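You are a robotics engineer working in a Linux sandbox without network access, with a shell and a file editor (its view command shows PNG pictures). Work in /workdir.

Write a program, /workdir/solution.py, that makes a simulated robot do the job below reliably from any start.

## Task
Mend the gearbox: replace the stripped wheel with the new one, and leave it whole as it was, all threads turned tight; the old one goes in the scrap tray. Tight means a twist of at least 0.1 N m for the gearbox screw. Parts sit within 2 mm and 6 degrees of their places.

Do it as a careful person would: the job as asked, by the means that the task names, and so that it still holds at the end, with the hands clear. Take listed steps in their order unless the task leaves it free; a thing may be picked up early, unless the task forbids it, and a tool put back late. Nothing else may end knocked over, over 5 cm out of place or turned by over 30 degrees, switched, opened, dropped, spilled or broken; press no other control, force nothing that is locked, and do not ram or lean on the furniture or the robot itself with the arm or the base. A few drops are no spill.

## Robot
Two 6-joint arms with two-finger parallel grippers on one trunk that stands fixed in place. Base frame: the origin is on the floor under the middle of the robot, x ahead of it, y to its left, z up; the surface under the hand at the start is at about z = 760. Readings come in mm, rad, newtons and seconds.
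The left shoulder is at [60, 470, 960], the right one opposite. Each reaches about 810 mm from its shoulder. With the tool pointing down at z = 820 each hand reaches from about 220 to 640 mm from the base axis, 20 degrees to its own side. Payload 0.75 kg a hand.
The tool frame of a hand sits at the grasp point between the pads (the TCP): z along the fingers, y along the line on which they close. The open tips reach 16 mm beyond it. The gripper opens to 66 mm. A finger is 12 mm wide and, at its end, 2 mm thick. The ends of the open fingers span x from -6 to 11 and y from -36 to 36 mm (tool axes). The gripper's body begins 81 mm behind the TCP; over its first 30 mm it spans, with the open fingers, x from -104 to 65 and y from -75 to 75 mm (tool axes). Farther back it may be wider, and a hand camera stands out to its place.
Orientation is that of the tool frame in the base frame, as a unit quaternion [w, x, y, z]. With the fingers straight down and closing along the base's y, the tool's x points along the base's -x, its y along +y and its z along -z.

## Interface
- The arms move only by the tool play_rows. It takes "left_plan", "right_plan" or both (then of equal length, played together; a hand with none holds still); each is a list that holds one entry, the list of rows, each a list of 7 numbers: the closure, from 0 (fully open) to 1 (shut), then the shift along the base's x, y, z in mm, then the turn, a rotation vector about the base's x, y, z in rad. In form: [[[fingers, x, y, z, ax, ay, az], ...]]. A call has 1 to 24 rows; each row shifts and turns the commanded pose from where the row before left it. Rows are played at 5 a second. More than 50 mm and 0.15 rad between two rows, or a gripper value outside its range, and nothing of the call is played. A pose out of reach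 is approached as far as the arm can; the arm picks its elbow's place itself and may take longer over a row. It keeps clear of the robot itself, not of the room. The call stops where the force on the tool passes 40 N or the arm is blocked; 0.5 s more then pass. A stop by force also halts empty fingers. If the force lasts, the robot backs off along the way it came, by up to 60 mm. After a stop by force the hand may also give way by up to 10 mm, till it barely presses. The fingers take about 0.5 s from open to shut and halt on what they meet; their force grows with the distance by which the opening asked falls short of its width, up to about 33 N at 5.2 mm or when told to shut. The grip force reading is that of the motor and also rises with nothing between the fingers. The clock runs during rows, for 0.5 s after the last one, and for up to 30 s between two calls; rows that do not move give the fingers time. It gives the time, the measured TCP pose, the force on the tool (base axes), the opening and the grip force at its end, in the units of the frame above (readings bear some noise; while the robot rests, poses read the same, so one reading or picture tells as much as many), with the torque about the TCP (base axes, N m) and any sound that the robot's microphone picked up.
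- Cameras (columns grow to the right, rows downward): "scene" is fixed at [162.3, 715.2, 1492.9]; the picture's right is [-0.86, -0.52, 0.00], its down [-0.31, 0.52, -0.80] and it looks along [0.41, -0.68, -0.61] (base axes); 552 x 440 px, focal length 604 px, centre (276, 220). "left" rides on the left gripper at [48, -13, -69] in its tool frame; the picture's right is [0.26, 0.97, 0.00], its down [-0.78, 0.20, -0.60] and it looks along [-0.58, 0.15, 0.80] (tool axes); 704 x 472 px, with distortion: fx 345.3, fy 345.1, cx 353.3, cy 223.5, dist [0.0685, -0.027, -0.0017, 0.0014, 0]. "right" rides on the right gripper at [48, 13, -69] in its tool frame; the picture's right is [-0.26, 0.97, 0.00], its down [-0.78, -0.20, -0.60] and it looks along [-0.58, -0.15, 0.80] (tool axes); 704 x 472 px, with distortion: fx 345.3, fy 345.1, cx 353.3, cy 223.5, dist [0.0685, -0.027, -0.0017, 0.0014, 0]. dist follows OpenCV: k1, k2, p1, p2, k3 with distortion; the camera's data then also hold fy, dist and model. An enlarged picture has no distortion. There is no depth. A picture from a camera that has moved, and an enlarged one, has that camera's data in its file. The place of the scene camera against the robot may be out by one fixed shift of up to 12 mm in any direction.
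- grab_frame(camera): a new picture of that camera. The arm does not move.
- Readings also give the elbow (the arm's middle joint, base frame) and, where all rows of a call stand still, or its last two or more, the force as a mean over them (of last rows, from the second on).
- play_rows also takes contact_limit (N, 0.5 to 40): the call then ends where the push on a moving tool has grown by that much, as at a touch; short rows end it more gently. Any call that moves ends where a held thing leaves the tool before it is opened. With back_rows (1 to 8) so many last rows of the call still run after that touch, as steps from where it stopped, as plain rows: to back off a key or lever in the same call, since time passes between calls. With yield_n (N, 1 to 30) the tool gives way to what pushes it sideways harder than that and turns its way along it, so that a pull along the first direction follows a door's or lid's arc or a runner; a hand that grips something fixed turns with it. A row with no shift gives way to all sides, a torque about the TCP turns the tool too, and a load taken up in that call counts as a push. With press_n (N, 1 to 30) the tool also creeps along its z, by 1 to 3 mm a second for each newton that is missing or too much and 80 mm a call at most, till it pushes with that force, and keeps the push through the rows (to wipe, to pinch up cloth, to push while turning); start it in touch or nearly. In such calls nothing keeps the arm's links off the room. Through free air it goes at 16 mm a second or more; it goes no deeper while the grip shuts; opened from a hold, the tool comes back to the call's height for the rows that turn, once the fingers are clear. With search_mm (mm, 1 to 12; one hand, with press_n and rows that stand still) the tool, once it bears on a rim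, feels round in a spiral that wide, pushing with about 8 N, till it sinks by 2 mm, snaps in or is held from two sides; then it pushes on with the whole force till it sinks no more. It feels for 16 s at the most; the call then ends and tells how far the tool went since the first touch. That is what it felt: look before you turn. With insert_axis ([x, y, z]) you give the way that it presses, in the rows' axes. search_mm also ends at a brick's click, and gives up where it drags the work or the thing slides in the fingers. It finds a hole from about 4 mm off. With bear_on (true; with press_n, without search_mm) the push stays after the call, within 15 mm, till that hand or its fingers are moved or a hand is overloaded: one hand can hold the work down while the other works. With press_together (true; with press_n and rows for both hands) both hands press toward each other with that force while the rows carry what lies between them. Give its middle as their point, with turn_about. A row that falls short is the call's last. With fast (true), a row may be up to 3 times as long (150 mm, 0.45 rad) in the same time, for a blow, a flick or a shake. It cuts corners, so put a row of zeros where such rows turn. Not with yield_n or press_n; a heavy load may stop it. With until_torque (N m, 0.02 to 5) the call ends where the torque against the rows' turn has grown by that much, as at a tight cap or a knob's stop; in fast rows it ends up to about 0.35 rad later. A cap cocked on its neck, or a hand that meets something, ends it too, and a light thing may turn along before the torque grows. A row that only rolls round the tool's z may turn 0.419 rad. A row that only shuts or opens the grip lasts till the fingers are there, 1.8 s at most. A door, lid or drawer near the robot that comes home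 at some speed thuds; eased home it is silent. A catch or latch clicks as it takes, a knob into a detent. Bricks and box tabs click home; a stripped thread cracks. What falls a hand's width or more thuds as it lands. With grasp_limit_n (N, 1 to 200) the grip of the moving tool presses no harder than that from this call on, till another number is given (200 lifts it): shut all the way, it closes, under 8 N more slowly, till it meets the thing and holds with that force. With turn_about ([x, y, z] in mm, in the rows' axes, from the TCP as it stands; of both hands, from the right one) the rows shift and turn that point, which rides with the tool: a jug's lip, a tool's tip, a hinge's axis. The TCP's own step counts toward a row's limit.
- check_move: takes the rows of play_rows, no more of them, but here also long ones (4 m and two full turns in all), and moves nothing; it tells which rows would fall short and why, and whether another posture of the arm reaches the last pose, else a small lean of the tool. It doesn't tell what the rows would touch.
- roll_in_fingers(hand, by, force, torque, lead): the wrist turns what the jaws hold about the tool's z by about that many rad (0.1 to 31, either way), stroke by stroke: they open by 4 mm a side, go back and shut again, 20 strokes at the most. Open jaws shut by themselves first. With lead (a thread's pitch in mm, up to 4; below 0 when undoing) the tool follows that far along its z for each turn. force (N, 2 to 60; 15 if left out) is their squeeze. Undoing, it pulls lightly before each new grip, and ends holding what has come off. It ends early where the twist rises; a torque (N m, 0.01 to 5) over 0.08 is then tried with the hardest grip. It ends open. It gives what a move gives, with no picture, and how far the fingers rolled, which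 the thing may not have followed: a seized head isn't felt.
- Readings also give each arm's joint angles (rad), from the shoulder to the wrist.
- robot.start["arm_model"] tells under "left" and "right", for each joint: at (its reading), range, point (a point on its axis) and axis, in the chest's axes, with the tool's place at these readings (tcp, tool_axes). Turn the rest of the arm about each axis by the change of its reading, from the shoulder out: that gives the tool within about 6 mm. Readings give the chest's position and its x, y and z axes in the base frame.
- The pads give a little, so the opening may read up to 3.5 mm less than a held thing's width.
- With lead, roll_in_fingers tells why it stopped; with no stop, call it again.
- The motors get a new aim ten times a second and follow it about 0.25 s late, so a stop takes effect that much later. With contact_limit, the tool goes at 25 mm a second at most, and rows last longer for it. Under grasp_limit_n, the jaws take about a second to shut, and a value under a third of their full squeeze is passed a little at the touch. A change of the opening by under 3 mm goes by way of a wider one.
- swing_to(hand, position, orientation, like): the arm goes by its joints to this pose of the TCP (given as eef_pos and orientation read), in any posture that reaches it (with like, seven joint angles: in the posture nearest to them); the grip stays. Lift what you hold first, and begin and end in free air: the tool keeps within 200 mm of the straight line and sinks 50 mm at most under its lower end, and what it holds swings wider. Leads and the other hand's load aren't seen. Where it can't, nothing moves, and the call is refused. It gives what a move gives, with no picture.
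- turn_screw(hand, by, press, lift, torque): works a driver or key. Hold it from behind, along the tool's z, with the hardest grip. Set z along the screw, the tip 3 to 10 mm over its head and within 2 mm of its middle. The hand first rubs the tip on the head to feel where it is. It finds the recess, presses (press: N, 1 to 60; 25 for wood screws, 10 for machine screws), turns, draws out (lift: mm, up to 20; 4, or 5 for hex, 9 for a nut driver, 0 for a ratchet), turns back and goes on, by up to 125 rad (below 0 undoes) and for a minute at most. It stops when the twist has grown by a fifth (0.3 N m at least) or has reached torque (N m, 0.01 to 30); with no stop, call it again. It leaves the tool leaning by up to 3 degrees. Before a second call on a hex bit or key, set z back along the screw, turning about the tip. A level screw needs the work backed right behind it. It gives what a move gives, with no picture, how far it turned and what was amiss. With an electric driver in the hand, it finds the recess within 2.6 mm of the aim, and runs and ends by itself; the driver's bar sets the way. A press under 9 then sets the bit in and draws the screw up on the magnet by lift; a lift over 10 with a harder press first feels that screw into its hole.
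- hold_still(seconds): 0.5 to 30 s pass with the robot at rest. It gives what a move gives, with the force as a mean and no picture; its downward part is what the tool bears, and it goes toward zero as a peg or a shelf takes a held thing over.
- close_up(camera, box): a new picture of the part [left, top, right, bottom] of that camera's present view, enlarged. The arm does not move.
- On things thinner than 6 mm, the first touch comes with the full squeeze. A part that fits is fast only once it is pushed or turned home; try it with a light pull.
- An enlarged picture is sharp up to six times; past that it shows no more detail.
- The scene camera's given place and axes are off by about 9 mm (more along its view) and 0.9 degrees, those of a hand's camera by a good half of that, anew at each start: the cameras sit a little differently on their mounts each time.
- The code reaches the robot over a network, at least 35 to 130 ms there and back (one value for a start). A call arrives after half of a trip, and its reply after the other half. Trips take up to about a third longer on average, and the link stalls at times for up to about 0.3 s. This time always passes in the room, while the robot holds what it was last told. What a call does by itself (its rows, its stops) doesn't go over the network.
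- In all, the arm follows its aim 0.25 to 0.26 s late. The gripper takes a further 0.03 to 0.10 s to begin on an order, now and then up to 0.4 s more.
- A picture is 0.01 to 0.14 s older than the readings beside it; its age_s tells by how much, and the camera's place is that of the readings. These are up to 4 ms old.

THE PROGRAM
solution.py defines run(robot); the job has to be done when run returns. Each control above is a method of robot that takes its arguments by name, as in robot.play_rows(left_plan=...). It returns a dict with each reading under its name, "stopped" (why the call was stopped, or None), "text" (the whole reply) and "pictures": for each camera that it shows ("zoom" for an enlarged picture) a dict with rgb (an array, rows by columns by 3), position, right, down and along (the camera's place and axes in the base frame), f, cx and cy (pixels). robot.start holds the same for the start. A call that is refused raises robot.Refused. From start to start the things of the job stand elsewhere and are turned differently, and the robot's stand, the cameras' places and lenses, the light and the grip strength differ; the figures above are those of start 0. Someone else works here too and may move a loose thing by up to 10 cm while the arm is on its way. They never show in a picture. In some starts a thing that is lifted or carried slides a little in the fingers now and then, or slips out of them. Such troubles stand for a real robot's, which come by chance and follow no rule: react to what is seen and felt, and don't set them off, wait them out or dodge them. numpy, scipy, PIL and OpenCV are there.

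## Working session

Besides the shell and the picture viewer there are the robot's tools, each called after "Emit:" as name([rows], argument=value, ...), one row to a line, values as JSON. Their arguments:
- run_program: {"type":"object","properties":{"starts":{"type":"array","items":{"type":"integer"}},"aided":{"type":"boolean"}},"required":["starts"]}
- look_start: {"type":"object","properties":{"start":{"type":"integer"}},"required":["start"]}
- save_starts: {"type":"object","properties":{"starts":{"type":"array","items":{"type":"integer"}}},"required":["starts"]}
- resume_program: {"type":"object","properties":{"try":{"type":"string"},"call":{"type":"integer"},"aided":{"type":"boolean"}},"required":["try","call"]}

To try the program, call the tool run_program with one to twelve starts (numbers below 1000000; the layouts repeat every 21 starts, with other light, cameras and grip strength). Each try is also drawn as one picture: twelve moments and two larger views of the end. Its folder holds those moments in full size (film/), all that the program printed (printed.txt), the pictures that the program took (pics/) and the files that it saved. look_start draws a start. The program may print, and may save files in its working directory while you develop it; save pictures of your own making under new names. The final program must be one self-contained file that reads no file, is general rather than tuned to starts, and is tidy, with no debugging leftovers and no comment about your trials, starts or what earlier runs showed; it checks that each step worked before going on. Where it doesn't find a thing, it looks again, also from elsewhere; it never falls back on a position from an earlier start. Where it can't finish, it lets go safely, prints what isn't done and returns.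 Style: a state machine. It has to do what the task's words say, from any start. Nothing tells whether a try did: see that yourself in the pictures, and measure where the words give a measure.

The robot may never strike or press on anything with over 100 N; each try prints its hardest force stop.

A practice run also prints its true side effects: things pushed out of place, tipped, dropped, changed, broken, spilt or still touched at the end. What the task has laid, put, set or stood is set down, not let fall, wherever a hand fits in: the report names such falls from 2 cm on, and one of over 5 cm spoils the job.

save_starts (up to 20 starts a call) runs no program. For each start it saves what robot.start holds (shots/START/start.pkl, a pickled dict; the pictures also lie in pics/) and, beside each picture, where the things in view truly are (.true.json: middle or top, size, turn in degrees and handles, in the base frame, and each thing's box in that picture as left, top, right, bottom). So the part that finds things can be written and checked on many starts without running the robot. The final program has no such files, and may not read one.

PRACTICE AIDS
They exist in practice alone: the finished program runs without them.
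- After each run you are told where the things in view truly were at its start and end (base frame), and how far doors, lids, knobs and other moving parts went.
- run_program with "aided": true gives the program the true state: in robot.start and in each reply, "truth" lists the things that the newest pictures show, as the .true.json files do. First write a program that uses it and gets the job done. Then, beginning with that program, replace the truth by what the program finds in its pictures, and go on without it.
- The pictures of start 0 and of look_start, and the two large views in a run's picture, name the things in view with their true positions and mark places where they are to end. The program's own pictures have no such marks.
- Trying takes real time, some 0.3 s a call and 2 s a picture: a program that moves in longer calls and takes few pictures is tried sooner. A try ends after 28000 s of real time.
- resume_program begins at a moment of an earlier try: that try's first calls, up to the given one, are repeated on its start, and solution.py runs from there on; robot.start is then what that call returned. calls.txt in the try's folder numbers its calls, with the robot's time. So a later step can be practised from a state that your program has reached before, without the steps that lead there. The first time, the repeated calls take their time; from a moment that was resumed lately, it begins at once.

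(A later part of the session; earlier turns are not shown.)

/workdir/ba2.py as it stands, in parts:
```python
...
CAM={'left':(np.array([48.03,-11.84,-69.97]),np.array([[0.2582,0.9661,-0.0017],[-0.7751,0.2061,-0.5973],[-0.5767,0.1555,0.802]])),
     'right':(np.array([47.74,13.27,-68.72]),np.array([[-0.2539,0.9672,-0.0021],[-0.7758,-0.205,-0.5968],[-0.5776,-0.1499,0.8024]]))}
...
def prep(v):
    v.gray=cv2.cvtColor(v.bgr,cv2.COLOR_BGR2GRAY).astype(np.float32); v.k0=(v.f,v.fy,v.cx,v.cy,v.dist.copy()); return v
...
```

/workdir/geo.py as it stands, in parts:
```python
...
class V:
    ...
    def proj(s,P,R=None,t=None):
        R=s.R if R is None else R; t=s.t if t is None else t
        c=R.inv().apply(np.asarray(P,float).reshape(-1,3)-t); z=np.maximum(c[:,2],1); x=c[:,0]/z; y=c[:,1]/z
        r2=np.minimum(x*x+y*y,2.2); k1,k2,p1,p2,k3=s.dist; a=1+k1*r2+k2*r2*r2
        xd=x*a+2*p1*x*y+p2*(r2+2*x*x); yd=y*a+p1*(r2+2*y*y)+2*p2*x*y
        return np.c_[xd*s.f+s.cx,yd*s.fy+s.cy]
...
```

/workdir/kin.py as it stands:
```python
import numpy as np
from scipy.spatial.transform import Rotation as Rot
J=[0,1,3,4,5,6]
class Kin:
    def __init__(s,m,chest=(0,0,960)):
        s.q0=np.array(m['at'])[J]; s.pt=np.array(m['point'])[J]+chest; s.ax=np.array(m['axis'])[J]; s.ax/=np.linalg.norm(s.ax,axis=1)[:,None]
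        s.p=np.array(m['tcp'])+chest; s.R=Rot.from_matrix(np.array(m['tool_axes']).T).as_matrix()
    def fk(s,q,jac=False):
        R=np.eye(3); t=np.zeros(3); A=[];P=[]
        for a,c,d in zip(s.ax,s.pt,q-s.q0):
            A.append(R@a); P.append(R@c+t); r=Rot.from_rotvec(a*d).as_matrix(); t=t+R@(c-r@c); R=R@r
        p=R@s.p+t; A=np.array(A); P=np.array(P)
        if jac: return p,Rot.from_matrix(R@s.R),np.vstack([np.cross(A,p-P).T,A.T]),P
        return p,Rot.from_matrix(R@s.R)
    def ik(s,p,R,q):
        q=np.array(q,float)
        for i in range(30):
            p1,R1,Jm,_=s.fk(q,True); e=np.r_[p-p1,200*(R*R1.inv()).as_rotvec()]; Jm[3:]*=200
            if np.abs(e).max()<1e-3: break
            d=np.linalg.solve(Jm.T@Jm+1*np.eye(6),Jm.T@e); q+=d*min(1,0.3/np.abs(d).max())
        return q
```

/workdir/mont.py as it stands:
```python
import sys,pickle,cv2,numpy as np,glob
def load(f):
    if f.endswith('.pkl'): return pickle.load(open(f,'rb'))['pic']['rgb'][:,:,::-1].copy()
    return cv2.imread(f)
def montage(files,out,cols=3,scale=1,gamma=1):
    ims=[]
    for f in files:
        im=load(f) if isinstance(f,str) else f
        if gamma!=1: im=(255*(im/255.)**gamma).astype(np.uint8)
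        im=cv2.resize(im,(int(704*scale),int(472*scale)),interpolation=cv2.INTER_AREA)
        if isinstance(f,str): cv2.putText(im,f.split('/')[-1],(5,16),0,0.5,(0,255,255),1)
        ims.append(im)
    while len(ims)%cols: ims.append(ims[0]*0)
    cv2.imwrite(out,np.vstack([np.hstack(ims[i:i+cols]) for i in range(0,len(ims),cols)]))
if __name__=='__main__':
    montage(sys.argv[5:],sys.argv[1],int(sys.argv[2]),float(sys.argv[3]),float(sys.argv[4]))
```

View /workdir/v/a.png

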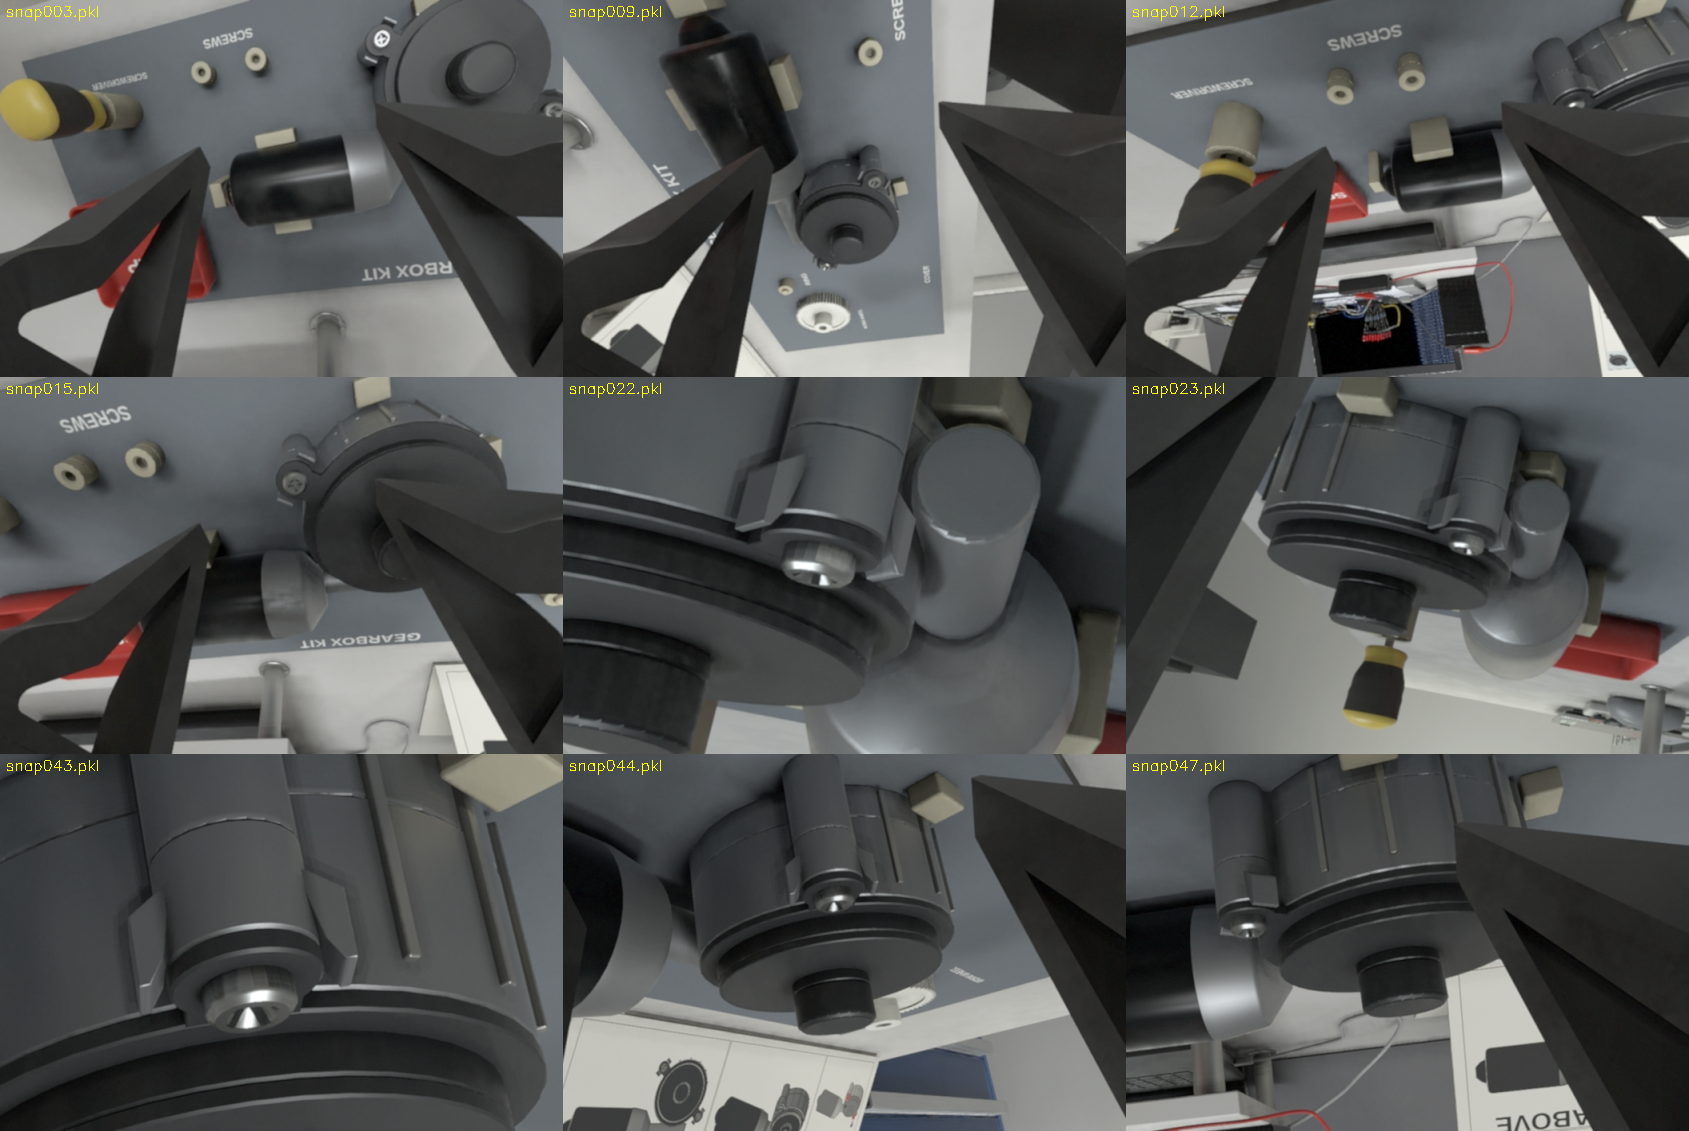

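View /workdir/v/b.png

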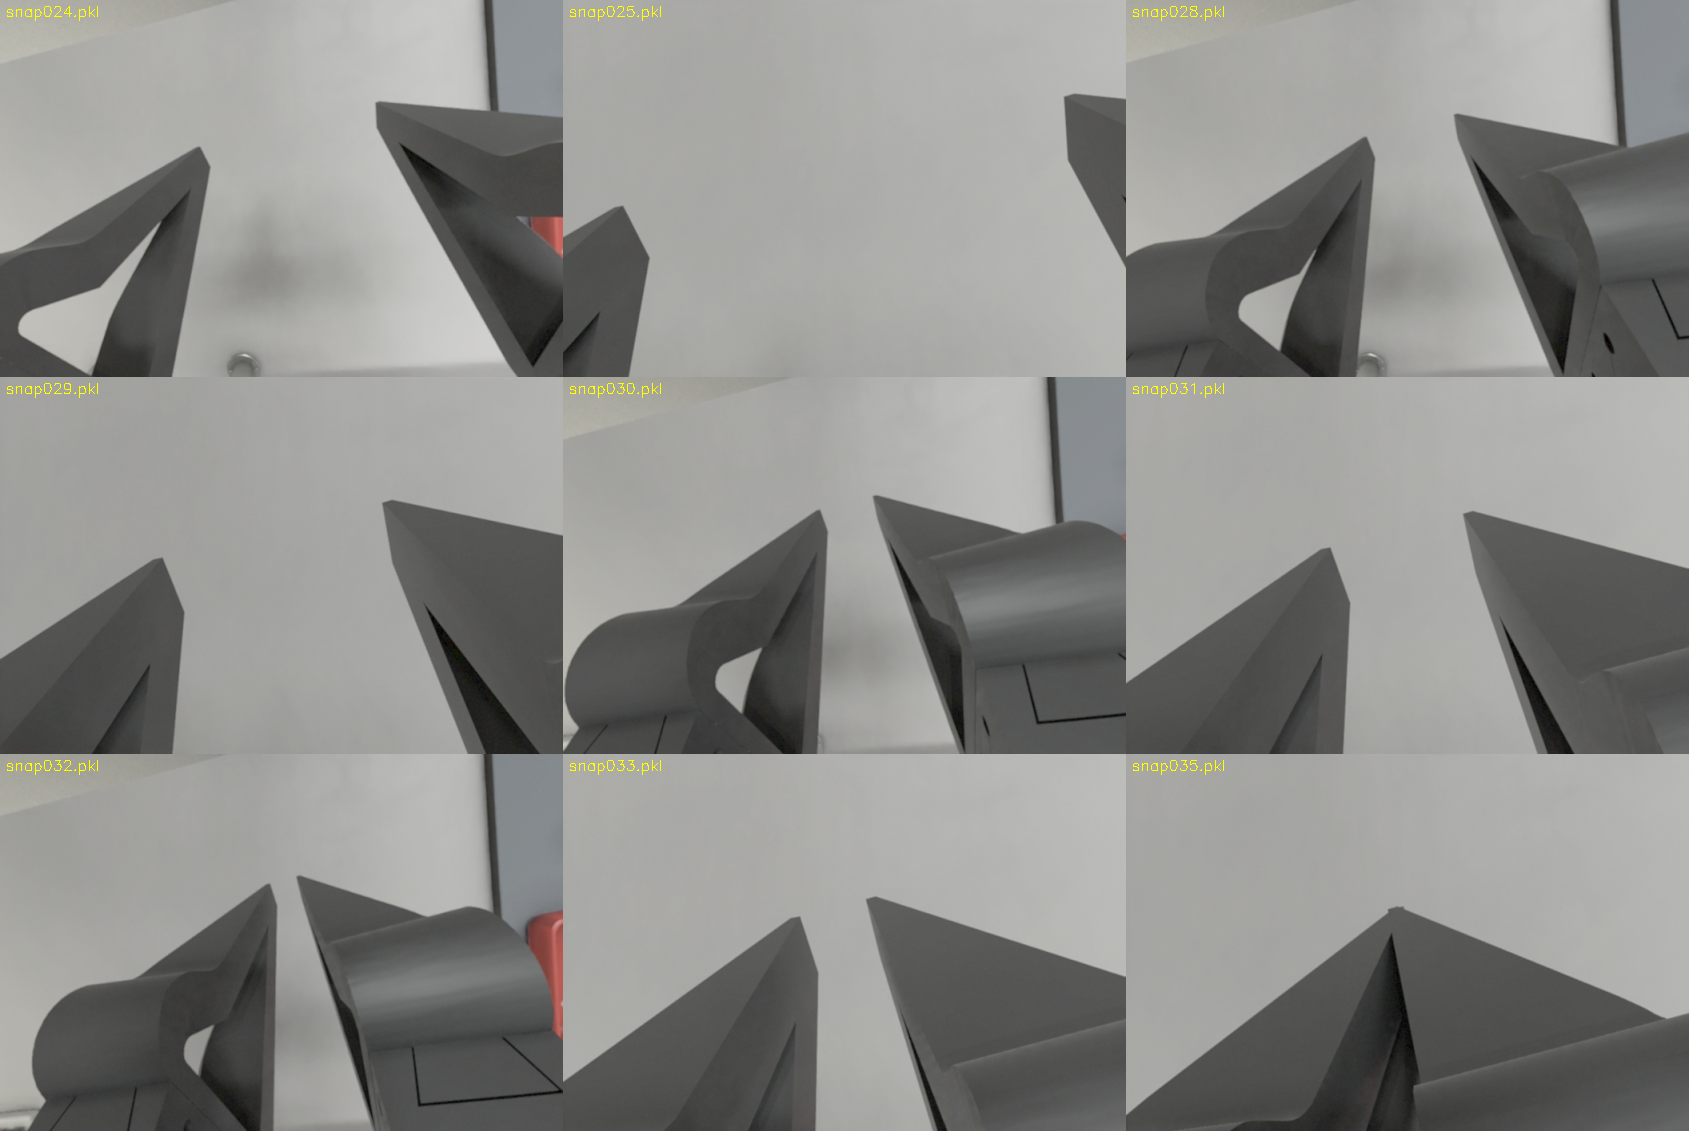

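```bash
cd /workdir; cat kin1.py; python3 kin1.py 2>&1 | tail -30; cat solution.py; python3 -c "
import pickle
s=pickle.load(open('shots/0/start.pkl','rb'))
print(s['arm_model']['right']); p=s['pictures']['right']; print({k:v for k,v in p.items() if k!='rgb'}); print(s[\"right joints allow a turn about the tool's z of\"] if \"right joints allow a turn about the tool's z of\" in s else s.keys())
M=pickle.load(open('ba4.pkl','rb'))[0]; print({k:round(v,2) for k,v in M.items()})"
```

```text
from geo import *
from kin import *
from ba2 import CAM
st=pickle.load(open('shots/0/start.pkl','rb')); M,pieces,intr,PO=pickle.load(open('ba4.pkl','rb'))
np.set_printoptions(precision=2,suppress=True,linewidth=160)
for h in('right','left'):
    k=Kin(st['arm_model'][h]); D=[]
    for n,(w,t) in PO.items():
        v=V(n)
        if v.hand!=h: continue
        r=v.d['r']; q=r[h+'_orientation']; R=Rot.from_quat([*q[1:],q[0]]); p=np.array(r[h+'_eef_pos']); qr=np.array(r[h+'_joint angles'])[J]
        q=k.ik(p,R,qr); D.append((n,q,Rot.from_rotvec(w),t+[405,-10,0],p,R,qr,v))
    print(h,'ik-q',np.array([d[1]-d[6] for d in D]).mean(0)*1000,np.array([d[1]-d[6] for d in D]).std(0)*1000)
    Rc=Rot.from_matrix(CAM[h][1].T); tc=CAM[h][0]
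    def res(x,mode):
        out=[]
        for n,q,Rv,tv,*_ in D:
            p,R,Jm,P=k.fk(q,True)
            # gravity levers
            g=np.zeros(6); pts=[(P[1]+P[2])/2,(P[2]+P[4])/2,P[4]+0.45*(p-P[4])]; ms=[0.8,0.7,1.0]
            for j,f in ((1,0),(2,1),(3,2),(4,2),(5,2)): g[j]=sum(m*np.cross(c-P[j],[0,0,-9.8])@Jm[3:,j] for m,c in zip(ms[f:],pts[f:]))/1000
            qq=q+x[:6]/1000+(x[12:18]*g/1000 if mode>0 else 0)+(x[18:24]*np.tanh(g/0.05)/1000 if mode>1 else 0)
            p,R=k.fk(qq); t=p+R.apply(tc+x[6:9]); Rr=R*Rot.from_rotvec(x[9:12]/1000)*Rc
            if mode>2: t=t+x[24:27]; Rb=Rot.from_rotvec(x[27:30]/1000); t=Rb.apply(t-[400,0,850])+[400,0,850]; Rr=Rb*Rr
            tip=Rc.inv().apply(np.array([0,0,16])-tc)
            out.append(np.r_[tv+Rv.apply(tip)-t-Rr.apply(tip),(Rv*Rr.inv()).as_rotvec()*150])
        return np.array(out)
    for mode in(0,1,2,3):
        s=least_squares(lambda x:np.r_[res(x,mode).ravel(),x*0.01],np.zeros(30),loss='soft_l1',f_scale=0.5); r=res(s.x,mode)
        print(mode,'rms',np.sqrt((r**2).mean(0)),'\n  off',s.x[:6],'cam',s.x[6:12],'\n  sag',s.x[12:18],s.x[18:24],s.x[24:])
    for d,a in zip(D,r): print(d[0][5:],a,d[1])
005_start0/snap021.pkl [-0.01  0.28  0.12  0.01 -0.01 -0.  ] [ 0.93  0.7   1.17 -0.02  1.3   0.93]
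006_start0/snap036.pkl [ 0.11  0.15  0.23 -0.09 -0.36  0.03] [0.69 0.53 1.39 0.21 1.51 0.64]
006_start0/snap038.pkl [-0.18 -0.11 -0.64  0.02 -0.49  0.03] [0.57 0.19 1.75 0.1  1.36 0.55]
006_start0/snap042.pkl [ 0.02 -0.07 -0.09 -0.    0.03  0.03] [ 0.79  0.21  2.17  0.75  0.23 -0.95]
006_start0/snap045.pkl [ 0.04 -0.22  0.12 -0.12  0.26  0.07] [ 1.3   0.53  1.67 -0.78  0.95  1.76]
006_start0/snap048.pkl [ 0.15  0.21  0.27 -0.2  -0.14  0.06] [0.79 0.91 0.69 0.25 1.78 0.84]
left ik-q [-0.1   1.6  -3.18  0.05  1.58  0.63] [ 0.84  5.68 10.69  1.02  5.65  1.28]
0 rms [0.38 0.74 0.59 0.35 0.33 0.15] 
  off [  2.49 -11.66  17.84   7.53 -28.45  26.27] cam [ -0.59  -4.63   1.89  16.35  -5.66 -25.96] 
  sag [0. 0. 0. 0. 0. 0.] [0. 0. 0. 0. 0. 0.] [0. 0. 0. 0. 0. 0.]
1 rms [0.39 0.61 0.38 0.36 0.31 0.13] 
  off [  1.53 -26.37  33.7   10.53 -27.5   26.08] cam [ -0.66  -4.87   2.68  15.45  -5.56 -25.75] 
  sag [-0.    1.45 -4.2  16.    3.34 -0.03] [0. 0. 0. 0. 0. 0.] [0. 0. 0. 0. 0. 0.]
2 rms [0.39 0.6  0.37 0.37 0.31 0.12] 
  off [  1.41 -13.54  18.79  10.77 -26.92  26.05] cam [ -0.62  -4.89   2.74  15.3   -5.57 -25.72] 
  sag [ 0.    1.54 -5.39 15.36  0.61 -0.05] [ -0.   -13.55  18.8    0.3    1.04  -0.37] [0. 0. 0. 0. 0. 0.]
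3 rms [0.31 0.31 0.24 0.28 0.24 0.11] 
  off [ -0.61  -5.66   2.38   5.14 -27.85  23.81] cam [ -1.26  -4.12  -1.94  16.24  -4.2  -23.54] 
  sag [  0.     0.68   1.27   2.05 -14.44   0.  ] [ 0.   -5.66  2.36 -0.59  1.71  0.11] [-3.51 -1.19 -2.2  -1.7   0.15  2.69]
005_start0/snap022.pkl [-0.13  0.24 -0.12 -0.13  0.39 -0.18] [0.71 0.79 0.43 0.3  2.2  0.86]
005_start0/snap023.pkl [ 0.02 -0.07  0.22 -0.44 -0.02  0.06] [0.56 0.67 1.1  0.24 1.74 0.55]
005_start0/snap024.pkl [-0.78  0.22 -0.19  0.43 -0.   -0.06] [0.7  1.09 0.28 0.32 2.08 0.81]
005_start0/snap025.pkl [ 0.14 -0.47  0.34 -0.09  0.07 -0.15] [0.93 1.13 0.22 0.03 1.83 0.93]
005_start0/snap026.pkl [ 0.17 -0.59  0.25  0.22 -0.06  0.07] [0.93 1.13 0.24 0.02 1.8  0.19]
005_start0/snap027.pkl [-0.39  0.34 -0.21  0.24 -0.08  0.19] [ 0.86  0.95  0.72 -0.    1.49  0.24]
005_start0/snap028.pkl [ 0.11 -0.05  0.02  0.05  0.09 -0.16] [ 0.66  0.47  1.64  0.52  0.84 -1.21]
006_start0/snap013.pkl [-0.02 -0.27 -0.14  0.22 -0.13  0.01] [0.73 0.55 1.36 0.22 1.5  0.68]
006_start0/snap015.pkl [ 0.45 -0.15 -0.07  0.37  0.04  0.06] [0.64 1.14 0.22 0.23 2.03 0.7 ]
006_start0/snap017.pkl [-0.07  0.28 -0.44 -0.41 -0.52 -0.01] [0.49 0.7  1.14 0.17 1.65 0.49]
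006_start0/snap021.pkl [ 0.19  0.33  0.34 -0.07  0.41 -0.04] [ 0.41  0.56  1.59  0.63  0.98 -1.7 ]
import sys; sys.path.insert(0,'/workdir')
from dev import *
from kin import *
def run(robot):
    r=robot.start; H=('left','right'); k={h:Kin(r['arm_model'][h]) for h in H}
    cmd={h:pose(r,h) for h in H}; qc={h:k[h].ik(*cmd[h],k[h].q0) for h in H}; log=[]
    def play(paths,tag):
        plans={}
        for h,qs in paths.items():
            rows=[]
            for q in qs:
                p,R=k[h].fk(q); rows.append([0,*map(float,p-cmd[h][0]),*map(float,(R*cmd[h][1].inv()).as_rotvec())]); cmd[h]=(p,R); qc[h]=q
            plans[h+'_plan']=[rows]
        r=robot.play_rows(**plans)
        if r['stopped']: print(r['stopped'])
        log.append((tag,{h:qc[h].copy() for h in H},{a:b for a,b in r.items() if a not in('text','pictures','truth')}))
    q0={'right':k['right'].ik(np.array([374,-85,880]),rz(45)*D,qc['right']),'left':k['left'].ik(np.array([440,160,860]),rz(-35)*D,qc['left'])}
    q0['left']=k['left'].ik(np.array([500,100,860]),rz(-35)*D,qc['left']); q0['right']=k['right'].ik(np.array([374,-105,900]),rz(45)*D,qc['right'])
    play({h:[qc[h]+(q0[h]-qc[h])*t for t in np.linspace(0,1,17)[1:]] for h in H},'go')
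    rng=np.random.default_rng(0)
    sc=np.array([1,1,1.5,2,2,2])/1000
    u=np.array([1,1,1,1,1,1]); dead=np.array([4,11,8,4,3,5])/1000; jump=np.array([4,5,8,5,6,8])/1000
    for tag,B,prof in (('A',1.5,[1,1,0]),('B',1.5,[1,1,.66,.33,0]),('C',3,[1,1,.5,0]),('D',3,[1,1,.5,.2,.07,0]),('E',1.5,[-.3,1,0])):
        for i in range(12):
            t={h:q0[h]+rng.normal(0,2,6)*sc for h in H}
            play({h:[t[h]-u*(2*dead+B*jump)*a for a in prof] for h in H},tag)
    pickle.dump((robot.start['arm_model'],log),open('log.pkl','wb'))
{'at': [1.04755, 0.19932, 0.0, 1.30062, 0.00052, 1.66312, 1.04144], 'range': [[-3.05433, 3.05433], [-1.81514, 1.22173], [0.0, 0.0], [0.03491, 3.10669], [-3.05433, 3.05433], [-1.8326, 2.19911], [-3.05433, 3.05433]], 'point': [[60.0, -470.0, -48.1], [60.0, -470.0, 0.0], [60.0, -470.0, 0.0], [118.9, -368.0, 282.3], [218.5, -195.2, 296.4], [268.4, -108.8, 303.5], [267.2, -110.7, 198.8]], 'axis': [[0.0, 0.0, 1.0], [-0.8662, 0.4997, 0.0], [0.0, 0.0, 0.0], [-0.8662, 0.4997, 0.0], [0.4985, 0.864, 0.0709], [-0.8662, 0.4997, 0.0005], [-0.0112, -0.0183, -0.9998]], 'slides': [False, False, False, False, False, False, False], 'tcp': [266.2, -112.5, 103.8], 'tool_axes': [[-0.9999, -0.0053, 0.0105], [-0.0055, 0.9998, -0.0183], [-0.0104, -0.0183, -0.9998]]}
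{'position': array([ 219.2,  -98.2, 1132.8]), 'right': array([ 0.2489,  0.9684, -0.0178]), 'down': array([ 0.7833, -0.1904,  0.5918]), 'along': array([ 0.5697, -0.1613, -0.8059]), 'f': 345.3, 'cx': 353.3, 'cy': 223.5, 'fy': 345.1, 'dist': array([ 0.0685, -0.027 , -0.0017,  0.0014,  0.    ]), 'model': 'radial', 'age_s': 0.018}
dict_keys(['stopped', 'text', 'time_s', 'left_eef_pos', 'left_orientation', 'left_wrist_force', 'left_torque', 'left_finger_gap', 'left_gripper_force', 'left_joint angles', 'left_elbow', 'right_eef_pos', 'right_orientation', 'right_wrist_force', 'right_torque', 'right_finger_gap', 'right_gripper_force', 'right_joint angles', 'right_elbow', 'chest position', 'chest axes', 'pictures', 'arm_model'])
{'Bx': np.float64(39.79), 'By': np.float64(-19.91), 'Bw': np.float64(259.11), 'Bl': np.float64(638.38), 'p1x': -45, 'p1y': -175, 'p2x': -45, 'p2y': -130, 'pz': np.float64(786.67), 'pr': np.float64(7.98), 'ph': np.float64(2.79), 'rpx': 105, 'rpy': 120, 'rpz': np.float64(783.84), 'rpr': np.float64(8.97), 'b1a': np.float64(184.95), 'b2a': np.float64(100.14), 'bR': np.float64(54.25), 'bz': np.float64(780.61), 'bw': np.float64(15.79), 'bd': np.float64(11.5), 'm1x': np.float64(15.77), 'm2x': np.float64(87.86), 'my': -125, 'mz': np.float64(803.82), 'mw': np.float64(29.86), 'md': np.float64(9.97), 'ex': np.float64(52.8), 'ey': np.float64(-180.25), 'ew': np.float64(20.24), 'ed': np.float64(10.17), 'dz': np.float64(824.2), 'dr': np.float64(39.55), 'kz': np.float64(841.36), 'kr': np.float64(12.08), 'fz': 813.5, 'fr': 45, 'er': 8.5, 'sz': 819, 'sr': 4, 'sR': 55, 'sa': 55}
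```

```bash
cd /workdir; python3 kin1.py 2>&1 | head -14; cat > fing1.py <<'E'
from ba2 import *
np.set_printoptions(precision=3,suppress=True,linewidth=160)
def fmodel(f,g,camy):
    x0,x1,t,a1,b1,a2,a3=f; P=[];T=[];N=[]
    for s in(-1,1):
        def seg(p,d,ts,n):
            for u in ts: P.append(np.array([p[0],s*(g/2+p[1]),p[2]])+u*np.array([d[0],s*d[1],d[2]])); T.append([d[0],s*d[1],d[2]]); N.append([n[0],s*n[1],n[2]])
        seg((x1,t,16),(a1,b1,-1),np.arange(1,22,1.5),(0,1,1))
        seg((x1,0,16),(0,t,0),[.35,.5,.65],(0,0,1))
        inner=s*(g/2)-camy
        if s*inner>8:
            seg((x0,0,16),(x1-x0,0,0),np.linspace(.15,.85,8),(0,-1,0)); seg((x0,0,16),(a2,0,-1),np.arange(1.5,40,2),(0,-1,0))
        elif s*inner<-2: seg((x1,0,16),(a3,0,-1),np.arange(1.5,25,2),(0,-1,0))
    return np.array(P),np.array(T,float),np.array(N,float)
def meas(v,P,T,N,reach):
    uv=v.proj(P); d=v.proj(P+0.05*T)-uv; d/=np.linalg.norm(d,axis=1)[:,None]; n=np.c_[d[:,1],-d[:,0]]
    n*=np.sign(((v.proj(P+0.1*N)-uv)*n).sum(1))[:,None]
    s=np.arange(-reach-2,reach+2.01,0.5); q=(uv[:,None]+s[None,:,None]*n[:,None]).astype(np.float32); pr=cv2.remap(v.gray,q[...,0],q[...,1],cv2.INTER_CUBIC)
    g=gaussian_filter1d(pr,1.2,axis=1,order=1)*2; i=g[:,4:-4].argmax(1)+4; k=np.arange(len(i)); a,b,c=g[k,i-1],g[k,i],g[k,i+1]
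    H,W=v.gray.shape; ok=(b>=a)&(b>=c)&(b>8)&(uv[:,0]>5)&(uv[:,0]<W-5)&(uv[:,1]>5)&(uv[:,1]<H-5)
    return uv+(s[i]+0.25*(a-c)/np.minimum(a-2*b+c,-1e-6))[:,None]*n,n,ok
vs=[]
for i in list(range(1,11))+list(range(24,34)):
    v=prep(V(f'runs/006_start0/snap{i:03d}.pkl')); v.cx-=.5; v.cy-=.5; v.g=v.d['r'][v.hand+'_finger_gap']; v.k=(i-1)//2 if i<20 else 5+(i-24)//2; vs.append(v)
pri={'left':np.array([-1.26,-4.12,-1.94,16.24,-4.2,-23.54]),'right':np.array([4.4,-2.3,-8.4,0,0,0.])}
def setp(v,x):
    m=x[7:13] if v.hand=='left' else x[13:19]; v.t=CAM[v.hand][0]+m[:3]; v.R=Rot.from_rotvec(m[3:]/1000)*Rot.from_matrix(CAM[v.hand][1].T)
    return fmodel(x[:7],v.g+x[19+v.k],CAM[v.hand][0][1]+pri[v.hand][1])
if __name__=='__main__':
  import sys
  pri['right'][3:]=eval(sys.argv[1]); pri['right'][:3]=eval(sys.argv[2])
  x=np.r_[-1.2,8.1,1.5,.17,.45,-.17,.17,pri['left'],pri['right'],np.zeros(10)]
  for reach in(25,15,8,4,2,2):
    O=[]
    for v in vs:
        z=v.f/345; O.append(meas(v,*setp(v,x),int(reach*z)))
    def res(x):
        r=[]
        for v,(q,n,ok) in zip(vs,O):
            P=setp(v,x)[0]; r.append((((v.proj(P)-q)*n).sum(1))[ok]*345/v.f/0.1)
        pr=[(x[7:13]-pri['left'])/[.3,.3,5,2,2,20],(x[13:19]-pri['right'])/[.1,.1,5,1,1,20],x[19:]/0.2]
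        return np.concatenate(r+pr)
    s=least_squares(res,x,loss='soft_l1',f_scale=max(reach,1)); x=s.x; print(reach,np.median(np.abs(s.fun)),x)
  ims=[]
  for v in [vs[i] for i in(0,1,5,10,11,15,17,19,9)]:
    im=(255*(v.bgr/255.)**0.6).astype(np.uint8)
    for p in v.proj(setp(v,x)[0]): cv2.circle(im,tuple((p*16).astype(int)),20,(0,0,255),-1,cv2.LINE_AA,4)
    ims.append(im)
  from mont import montage; montage(ims,'v/a.png',3,0.8)
E
```

```text
right ik-q [-0.26  0.07 -0.56  0.11  0.19 -0.36] [0.59 2.76 5.55 1.1  3.11 1.43]
0 rms [0.31 0.45 0.35 0.28 0.22 0.27] 
  off [  7.73   4.6   -4.87 -30.92   5.43 -12.47] cam [  4.48  -2.    -8.15   1.17   2.82 -12.3 ] 
  sag [0. 0. 0. 0. 0. 0.] [0. 0. 0. 0. 0. 0.] [0. 0. 0. 0. 0. 0.]
1 rms [0.29 0.34 0.33 0.28 0.23 0.24] 
  off [  8.2    8.7    0.42 -31.05   5.51 -12.13] cam [  4.45  -2.3   -8.46   1.26   2.81 -11.95] 
  sag [ 0.   -0.34 -1.71 -7.39  1.37 -0.48] [0. 0. 0. 0. 0. 0.] [0. 0. 0. 0. 0. 0.]
2 rms [0.31 0.32 0.31 0.27 0.21 0.25] 
  off [  8.33   4.36  -0.24 -31.34   5.64 -12.06] cam [  4.46  -2.35  -8.46   1.34   3.21 -11.87] 
  sag [ 0.   -0.34 -1.48 -1.58 -4.76 -0.43] [-0.    4.31 -0.24 -1.5   1.71 -9.27] [0. 0. 0. 0. 0. 0.]
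3 rms [0.26 0.26 0.21 0.19 0.18 0.23] 
  off [  5.04   4.84   0.58 -29.84   5.65 -11.89] cam [  4.31  -2.71  -8.42  -1.13   4.03 -11.69] 
  sag [ 0.   -0.15 -0.95  1.57 -2.8  -0.21] [ 0.    4.84  0.59 -0.38  0.81 -4.66] [-0.47  2.21  2.72  1.81 -6.53  4.09]
005_start0/snap001.pkl [-0.17 -0.1  -0.17  0.14 -0.05  0.07] [0.82 0.83 0.31 0.28 2.2  0.96]
```

```bash
cd /workdir; python3 fing1.py "[0,3.5,-12]" "[4.4,-2.5,-8.4]"
```

```text
Traceback (most recent call last):
  File "/workdir/fing1.py", line 43, in <module>
    s=least_squares(res,x,loss='soft_l1',f_scale=max(reach,1)); x=s.x; print(reach,np.median(np.abs(s.fun)),x)
  File "/workdir/fing1.py", line 40, in res
    P=setp(v,x)[0]; r.append((((v.proj(P)-q)*n).sum(1))[ok]*345/v.f/0.1)
                                ~~~~~~~~~^~
ValueError: operands could not be broadcast together with shapes (62,2) (90,2) 
```

View /workdir/v/a.png

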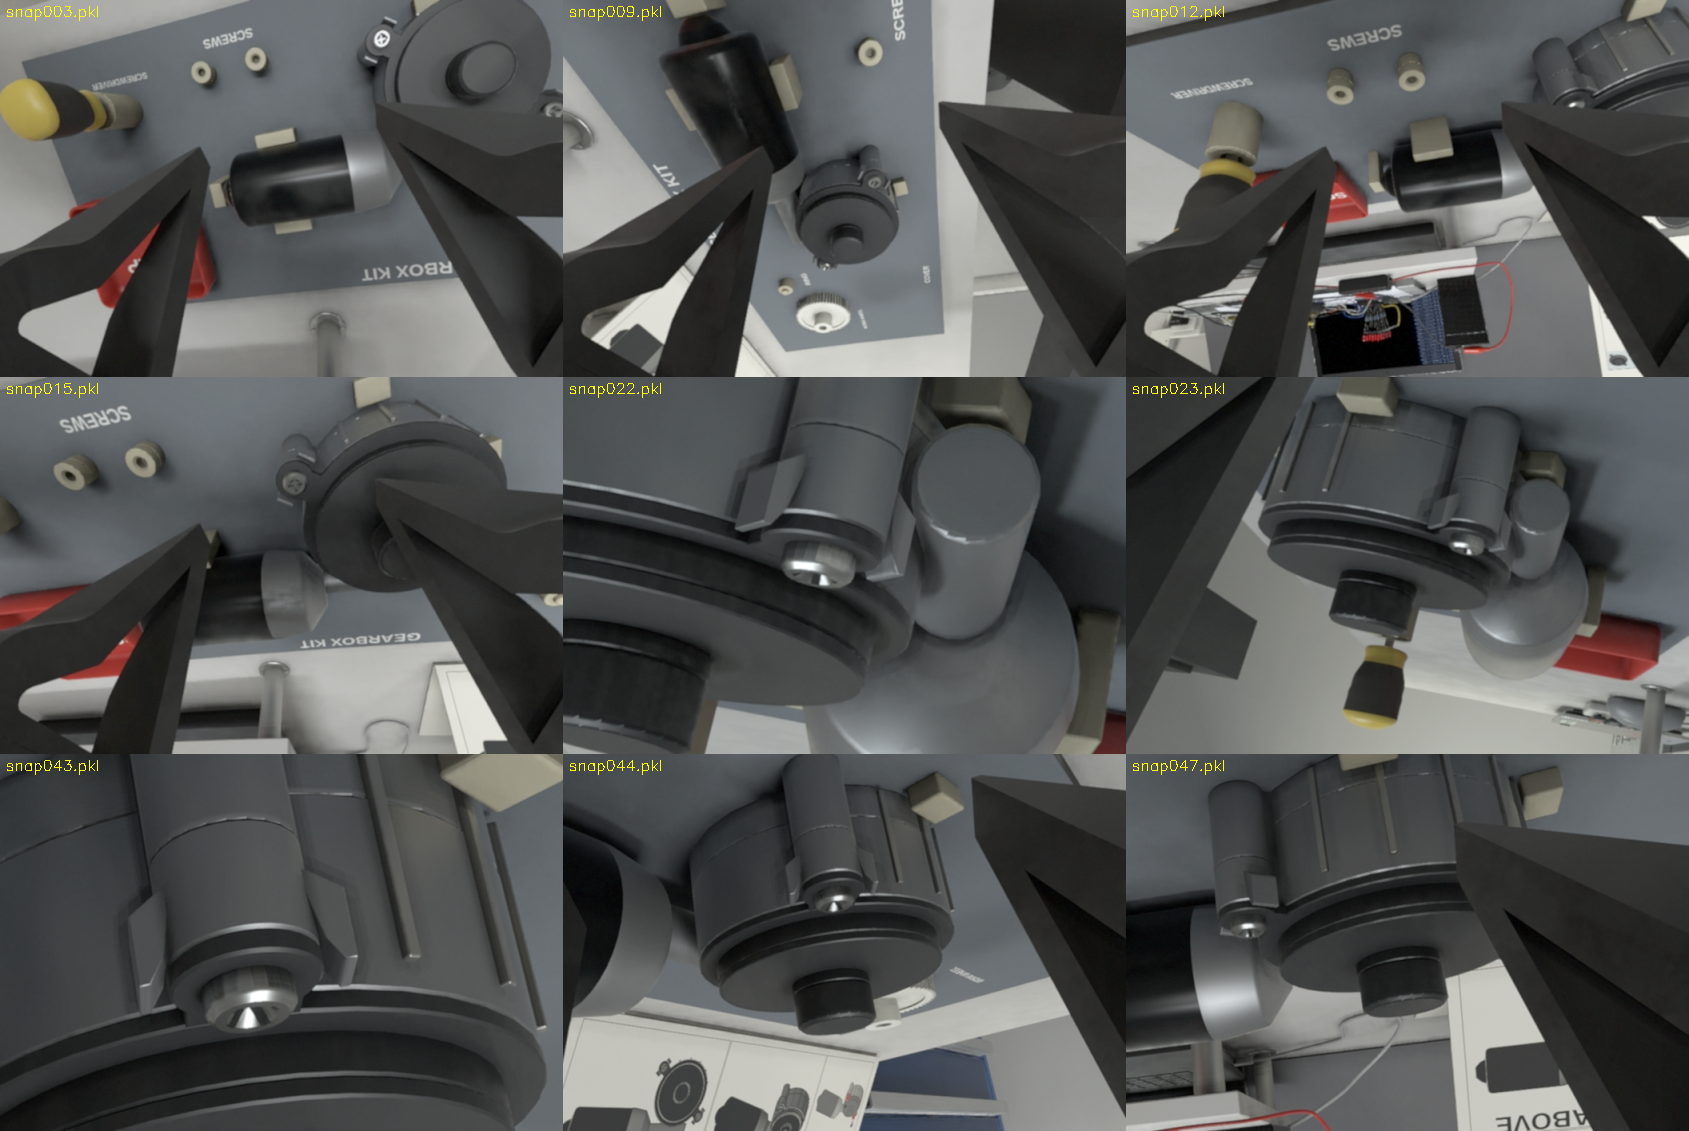

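```bash
cd /workdir; sed -i 's/def fmodel(f,g,camy):/def fmodel(f,g,camy,g0):/; s/inner=s\*(g\/2)-camy/inner=s*(g0\/2)-camy/; s/pri\[v.hand\]\[1\])$/pri[v.hand][1],v.g)/' fing1.py; python3 fing1.py "[0,3.5,-12]" "[4.4,-2.5,-8.4]"
```

```text
25 4.256237571779582 [ -0.147   9.169   1.312   0.277   0.298  -0.12    0.153  -1.189  -1.325   5.062  34.841  -8.874   0.871   4.392  -3.678  -5.65  -12.965  -4.586   4.058
  -3.822  -2.515  -1.213  -0.305   0.507  -2.114  -1.262  -0.308   0.728   0.832]
15 3.2017935532487636 [ -2.2     7.938   0.916   0.258   0.334  -0.104   0.031  -0.502  -1.227   1.8    38.167 -15.391   8.299   4.317  -3.218  -8.699 -11.866  -3.138   4.037
  -1.141  -0.523   0.149   0.582   0.981   0.09    0.342   0.714   1.345   0.988]
8 2.722628245826937 [ -2.277   7.91    0.996   0.254   0.34   -0.102  -0.126  -0.45   -1.354   1.277  37.42  -13.5     8.836   4.314  -3.225  -8.673 -11.828  -3.379   3.546
  -0.714  -0.275   0.247   0.635   0.848   0.151   0.312   0.675   1.264   0.88 ]
4 2.407145939378832 [ -2.171   8.044   1.079   0.247   0.352  -0.098  -0.364  -0.375  -1.457   1.076  36.472 -11.795   9.325   4.319  -3.293  -8.461 -12.003  -2.958   2.67
  -0.515  -0.219   0.174   0.614   0.619   0.05    0.185   0.536   1.111   0.738]
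2 1.8522091737026516 [ -1.846   8.35    1.24    0.231   0.38   -0.096  -0.693  -0.252  -2.044   0.668  31.678  -7.974   7.732   4.34   -3.057  -8.417 -10.074  -0.514   3.035
  -0.153  -0.084   0.128   0.48    0.321   0.059   0.05    0.288   0.808   0.387]
2 1.681514817741968 [-1.651  8.529  1.272  0.225  0.39  -0.095 -0.957 -0.227 -2.26   0.557 29.894 -5.942  6.924  4.34  -2.963 -8.317 -9.236  0.659  3.398 -0.091 -0.049  0.106
  0.421  0.287 -0.022 -0.041  0.172  0.73   0.318]
```

View /workdir/v/a.png

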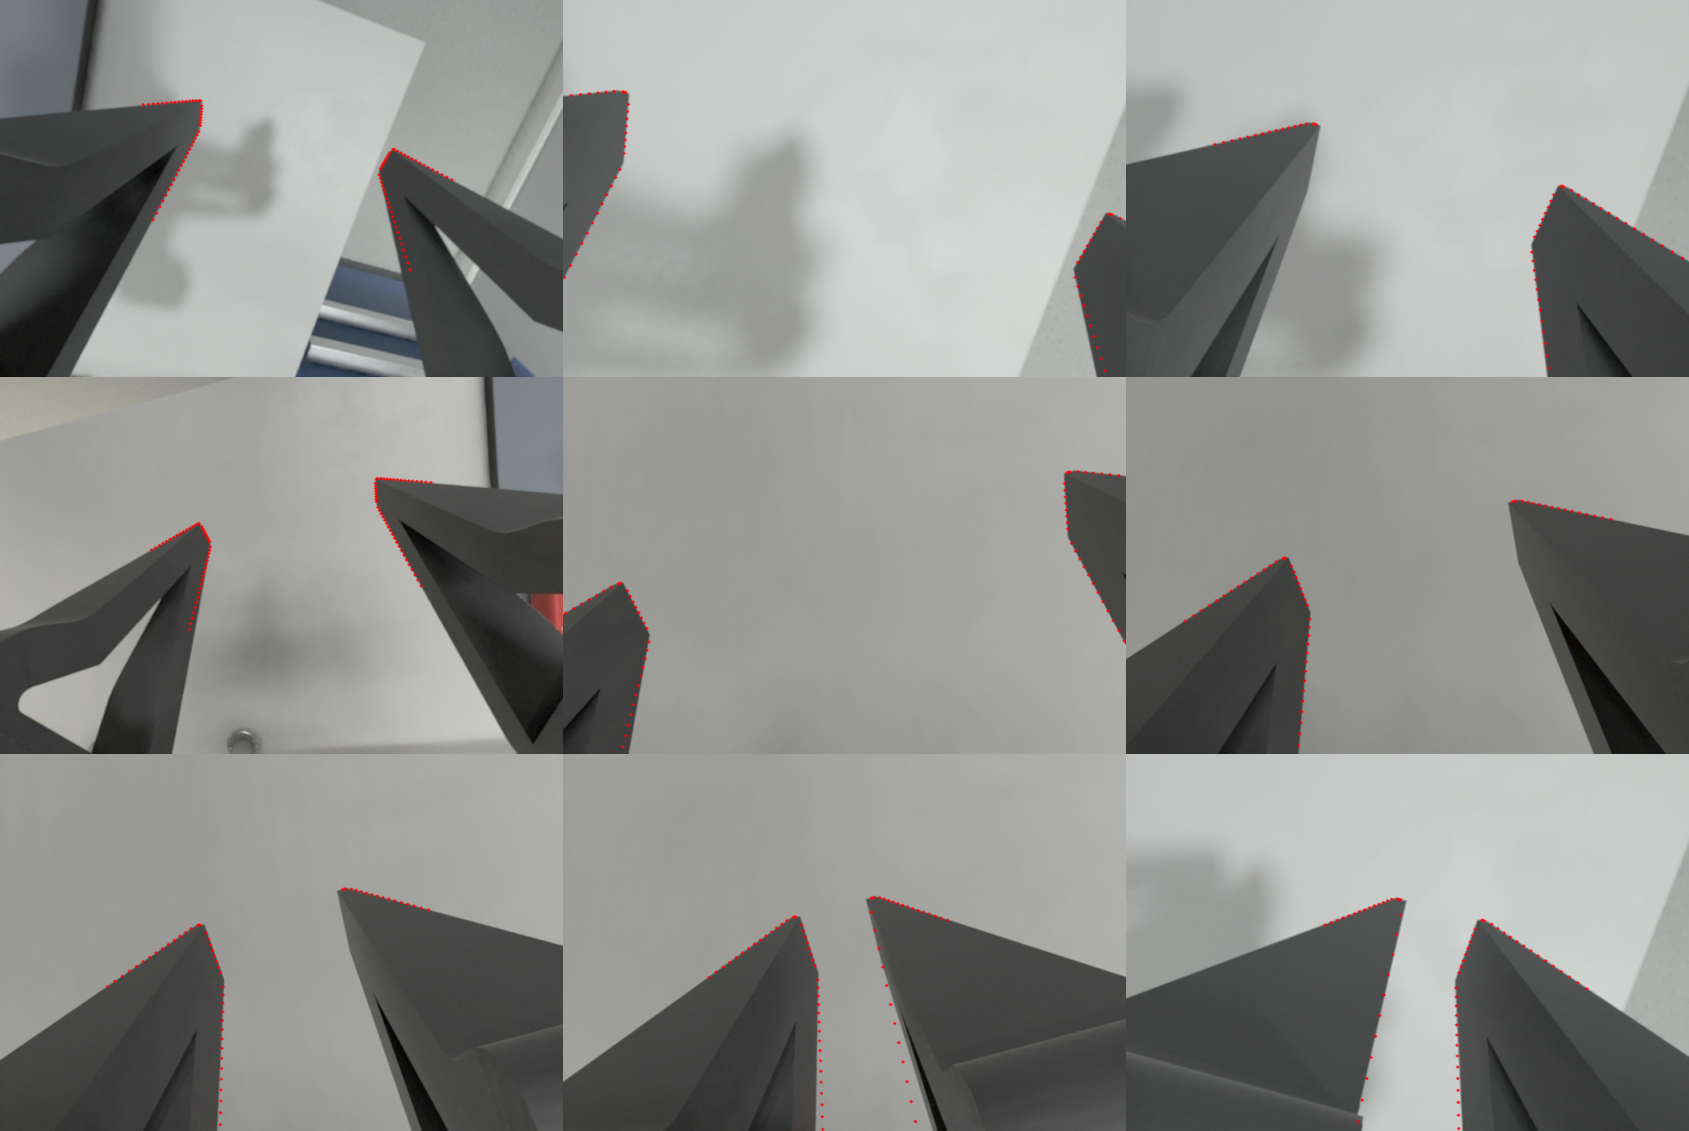

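```bash
cd /workdir; python3 - <<'E'
s=open('fing1.py').read()
s=s.replace("seg((x0,0,16),(a2,0,-1)","seg((x0,0,16),(a2,a3,-1)").replace("        elif s*inner<-2: seg((x1,0,16),(a3,0,-1),np.arange(1.5,25,2),(0,-1,0))\n","").replace("if s*inner>8:","if s*inner>-2:").replace("-.17,.17,pri","-.17,0.02,pri").replace("(25,15,8,4,2,2)","(25,15,15,8,8,4,4,2,2)")
open('fing1.py','w').write(s)
E
python3 fing1.py "[0,3.5,-12]" "[4.4,-2.5,-8.4]" | tail -4
```

```text
2 1.3214194098417733 [-0.98   9.     1.588  0.183  0.47  -0.361  0.1   -0.424 -3.971  0.699 14.591  0.301  1.119  4.344 -1.75  -8.542  0.226  5.957  7.031 -0.12  -0.096  0.012
 -0.008 -0.236  0.156 -0.041 -0.037  0.167 -0.251]
2 1.3117686569503961 [-0.966  9.013  1.589  0.183  0.47  -0.361  0.1   -0.426 -3.975  0.694 14.556  0.469  1.096  4.344 -1.748 -8.553  0.241  6.115  7.036 -0.122 -0.097  0.011
 -0.007 -0.238  0.159 -0.039 -0.037  0.167 -0.251]
```

```bash
cd /workdir; python3 - <<'E'
import pickle,cv2,numpy as np
from mont import montage
ims=[]
for s in (1,2,3,5,8,10,16,19):
    st=pickle.load(open(f'shots/{s}/start.pkl','rb'))
    for h in('left','right'): ims.append(st['pictures'][h]['rgb'][:,:,::-1].copy())
montage(ims,'v/a.png',4,0.6)
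E
```

```text
(no output)
```

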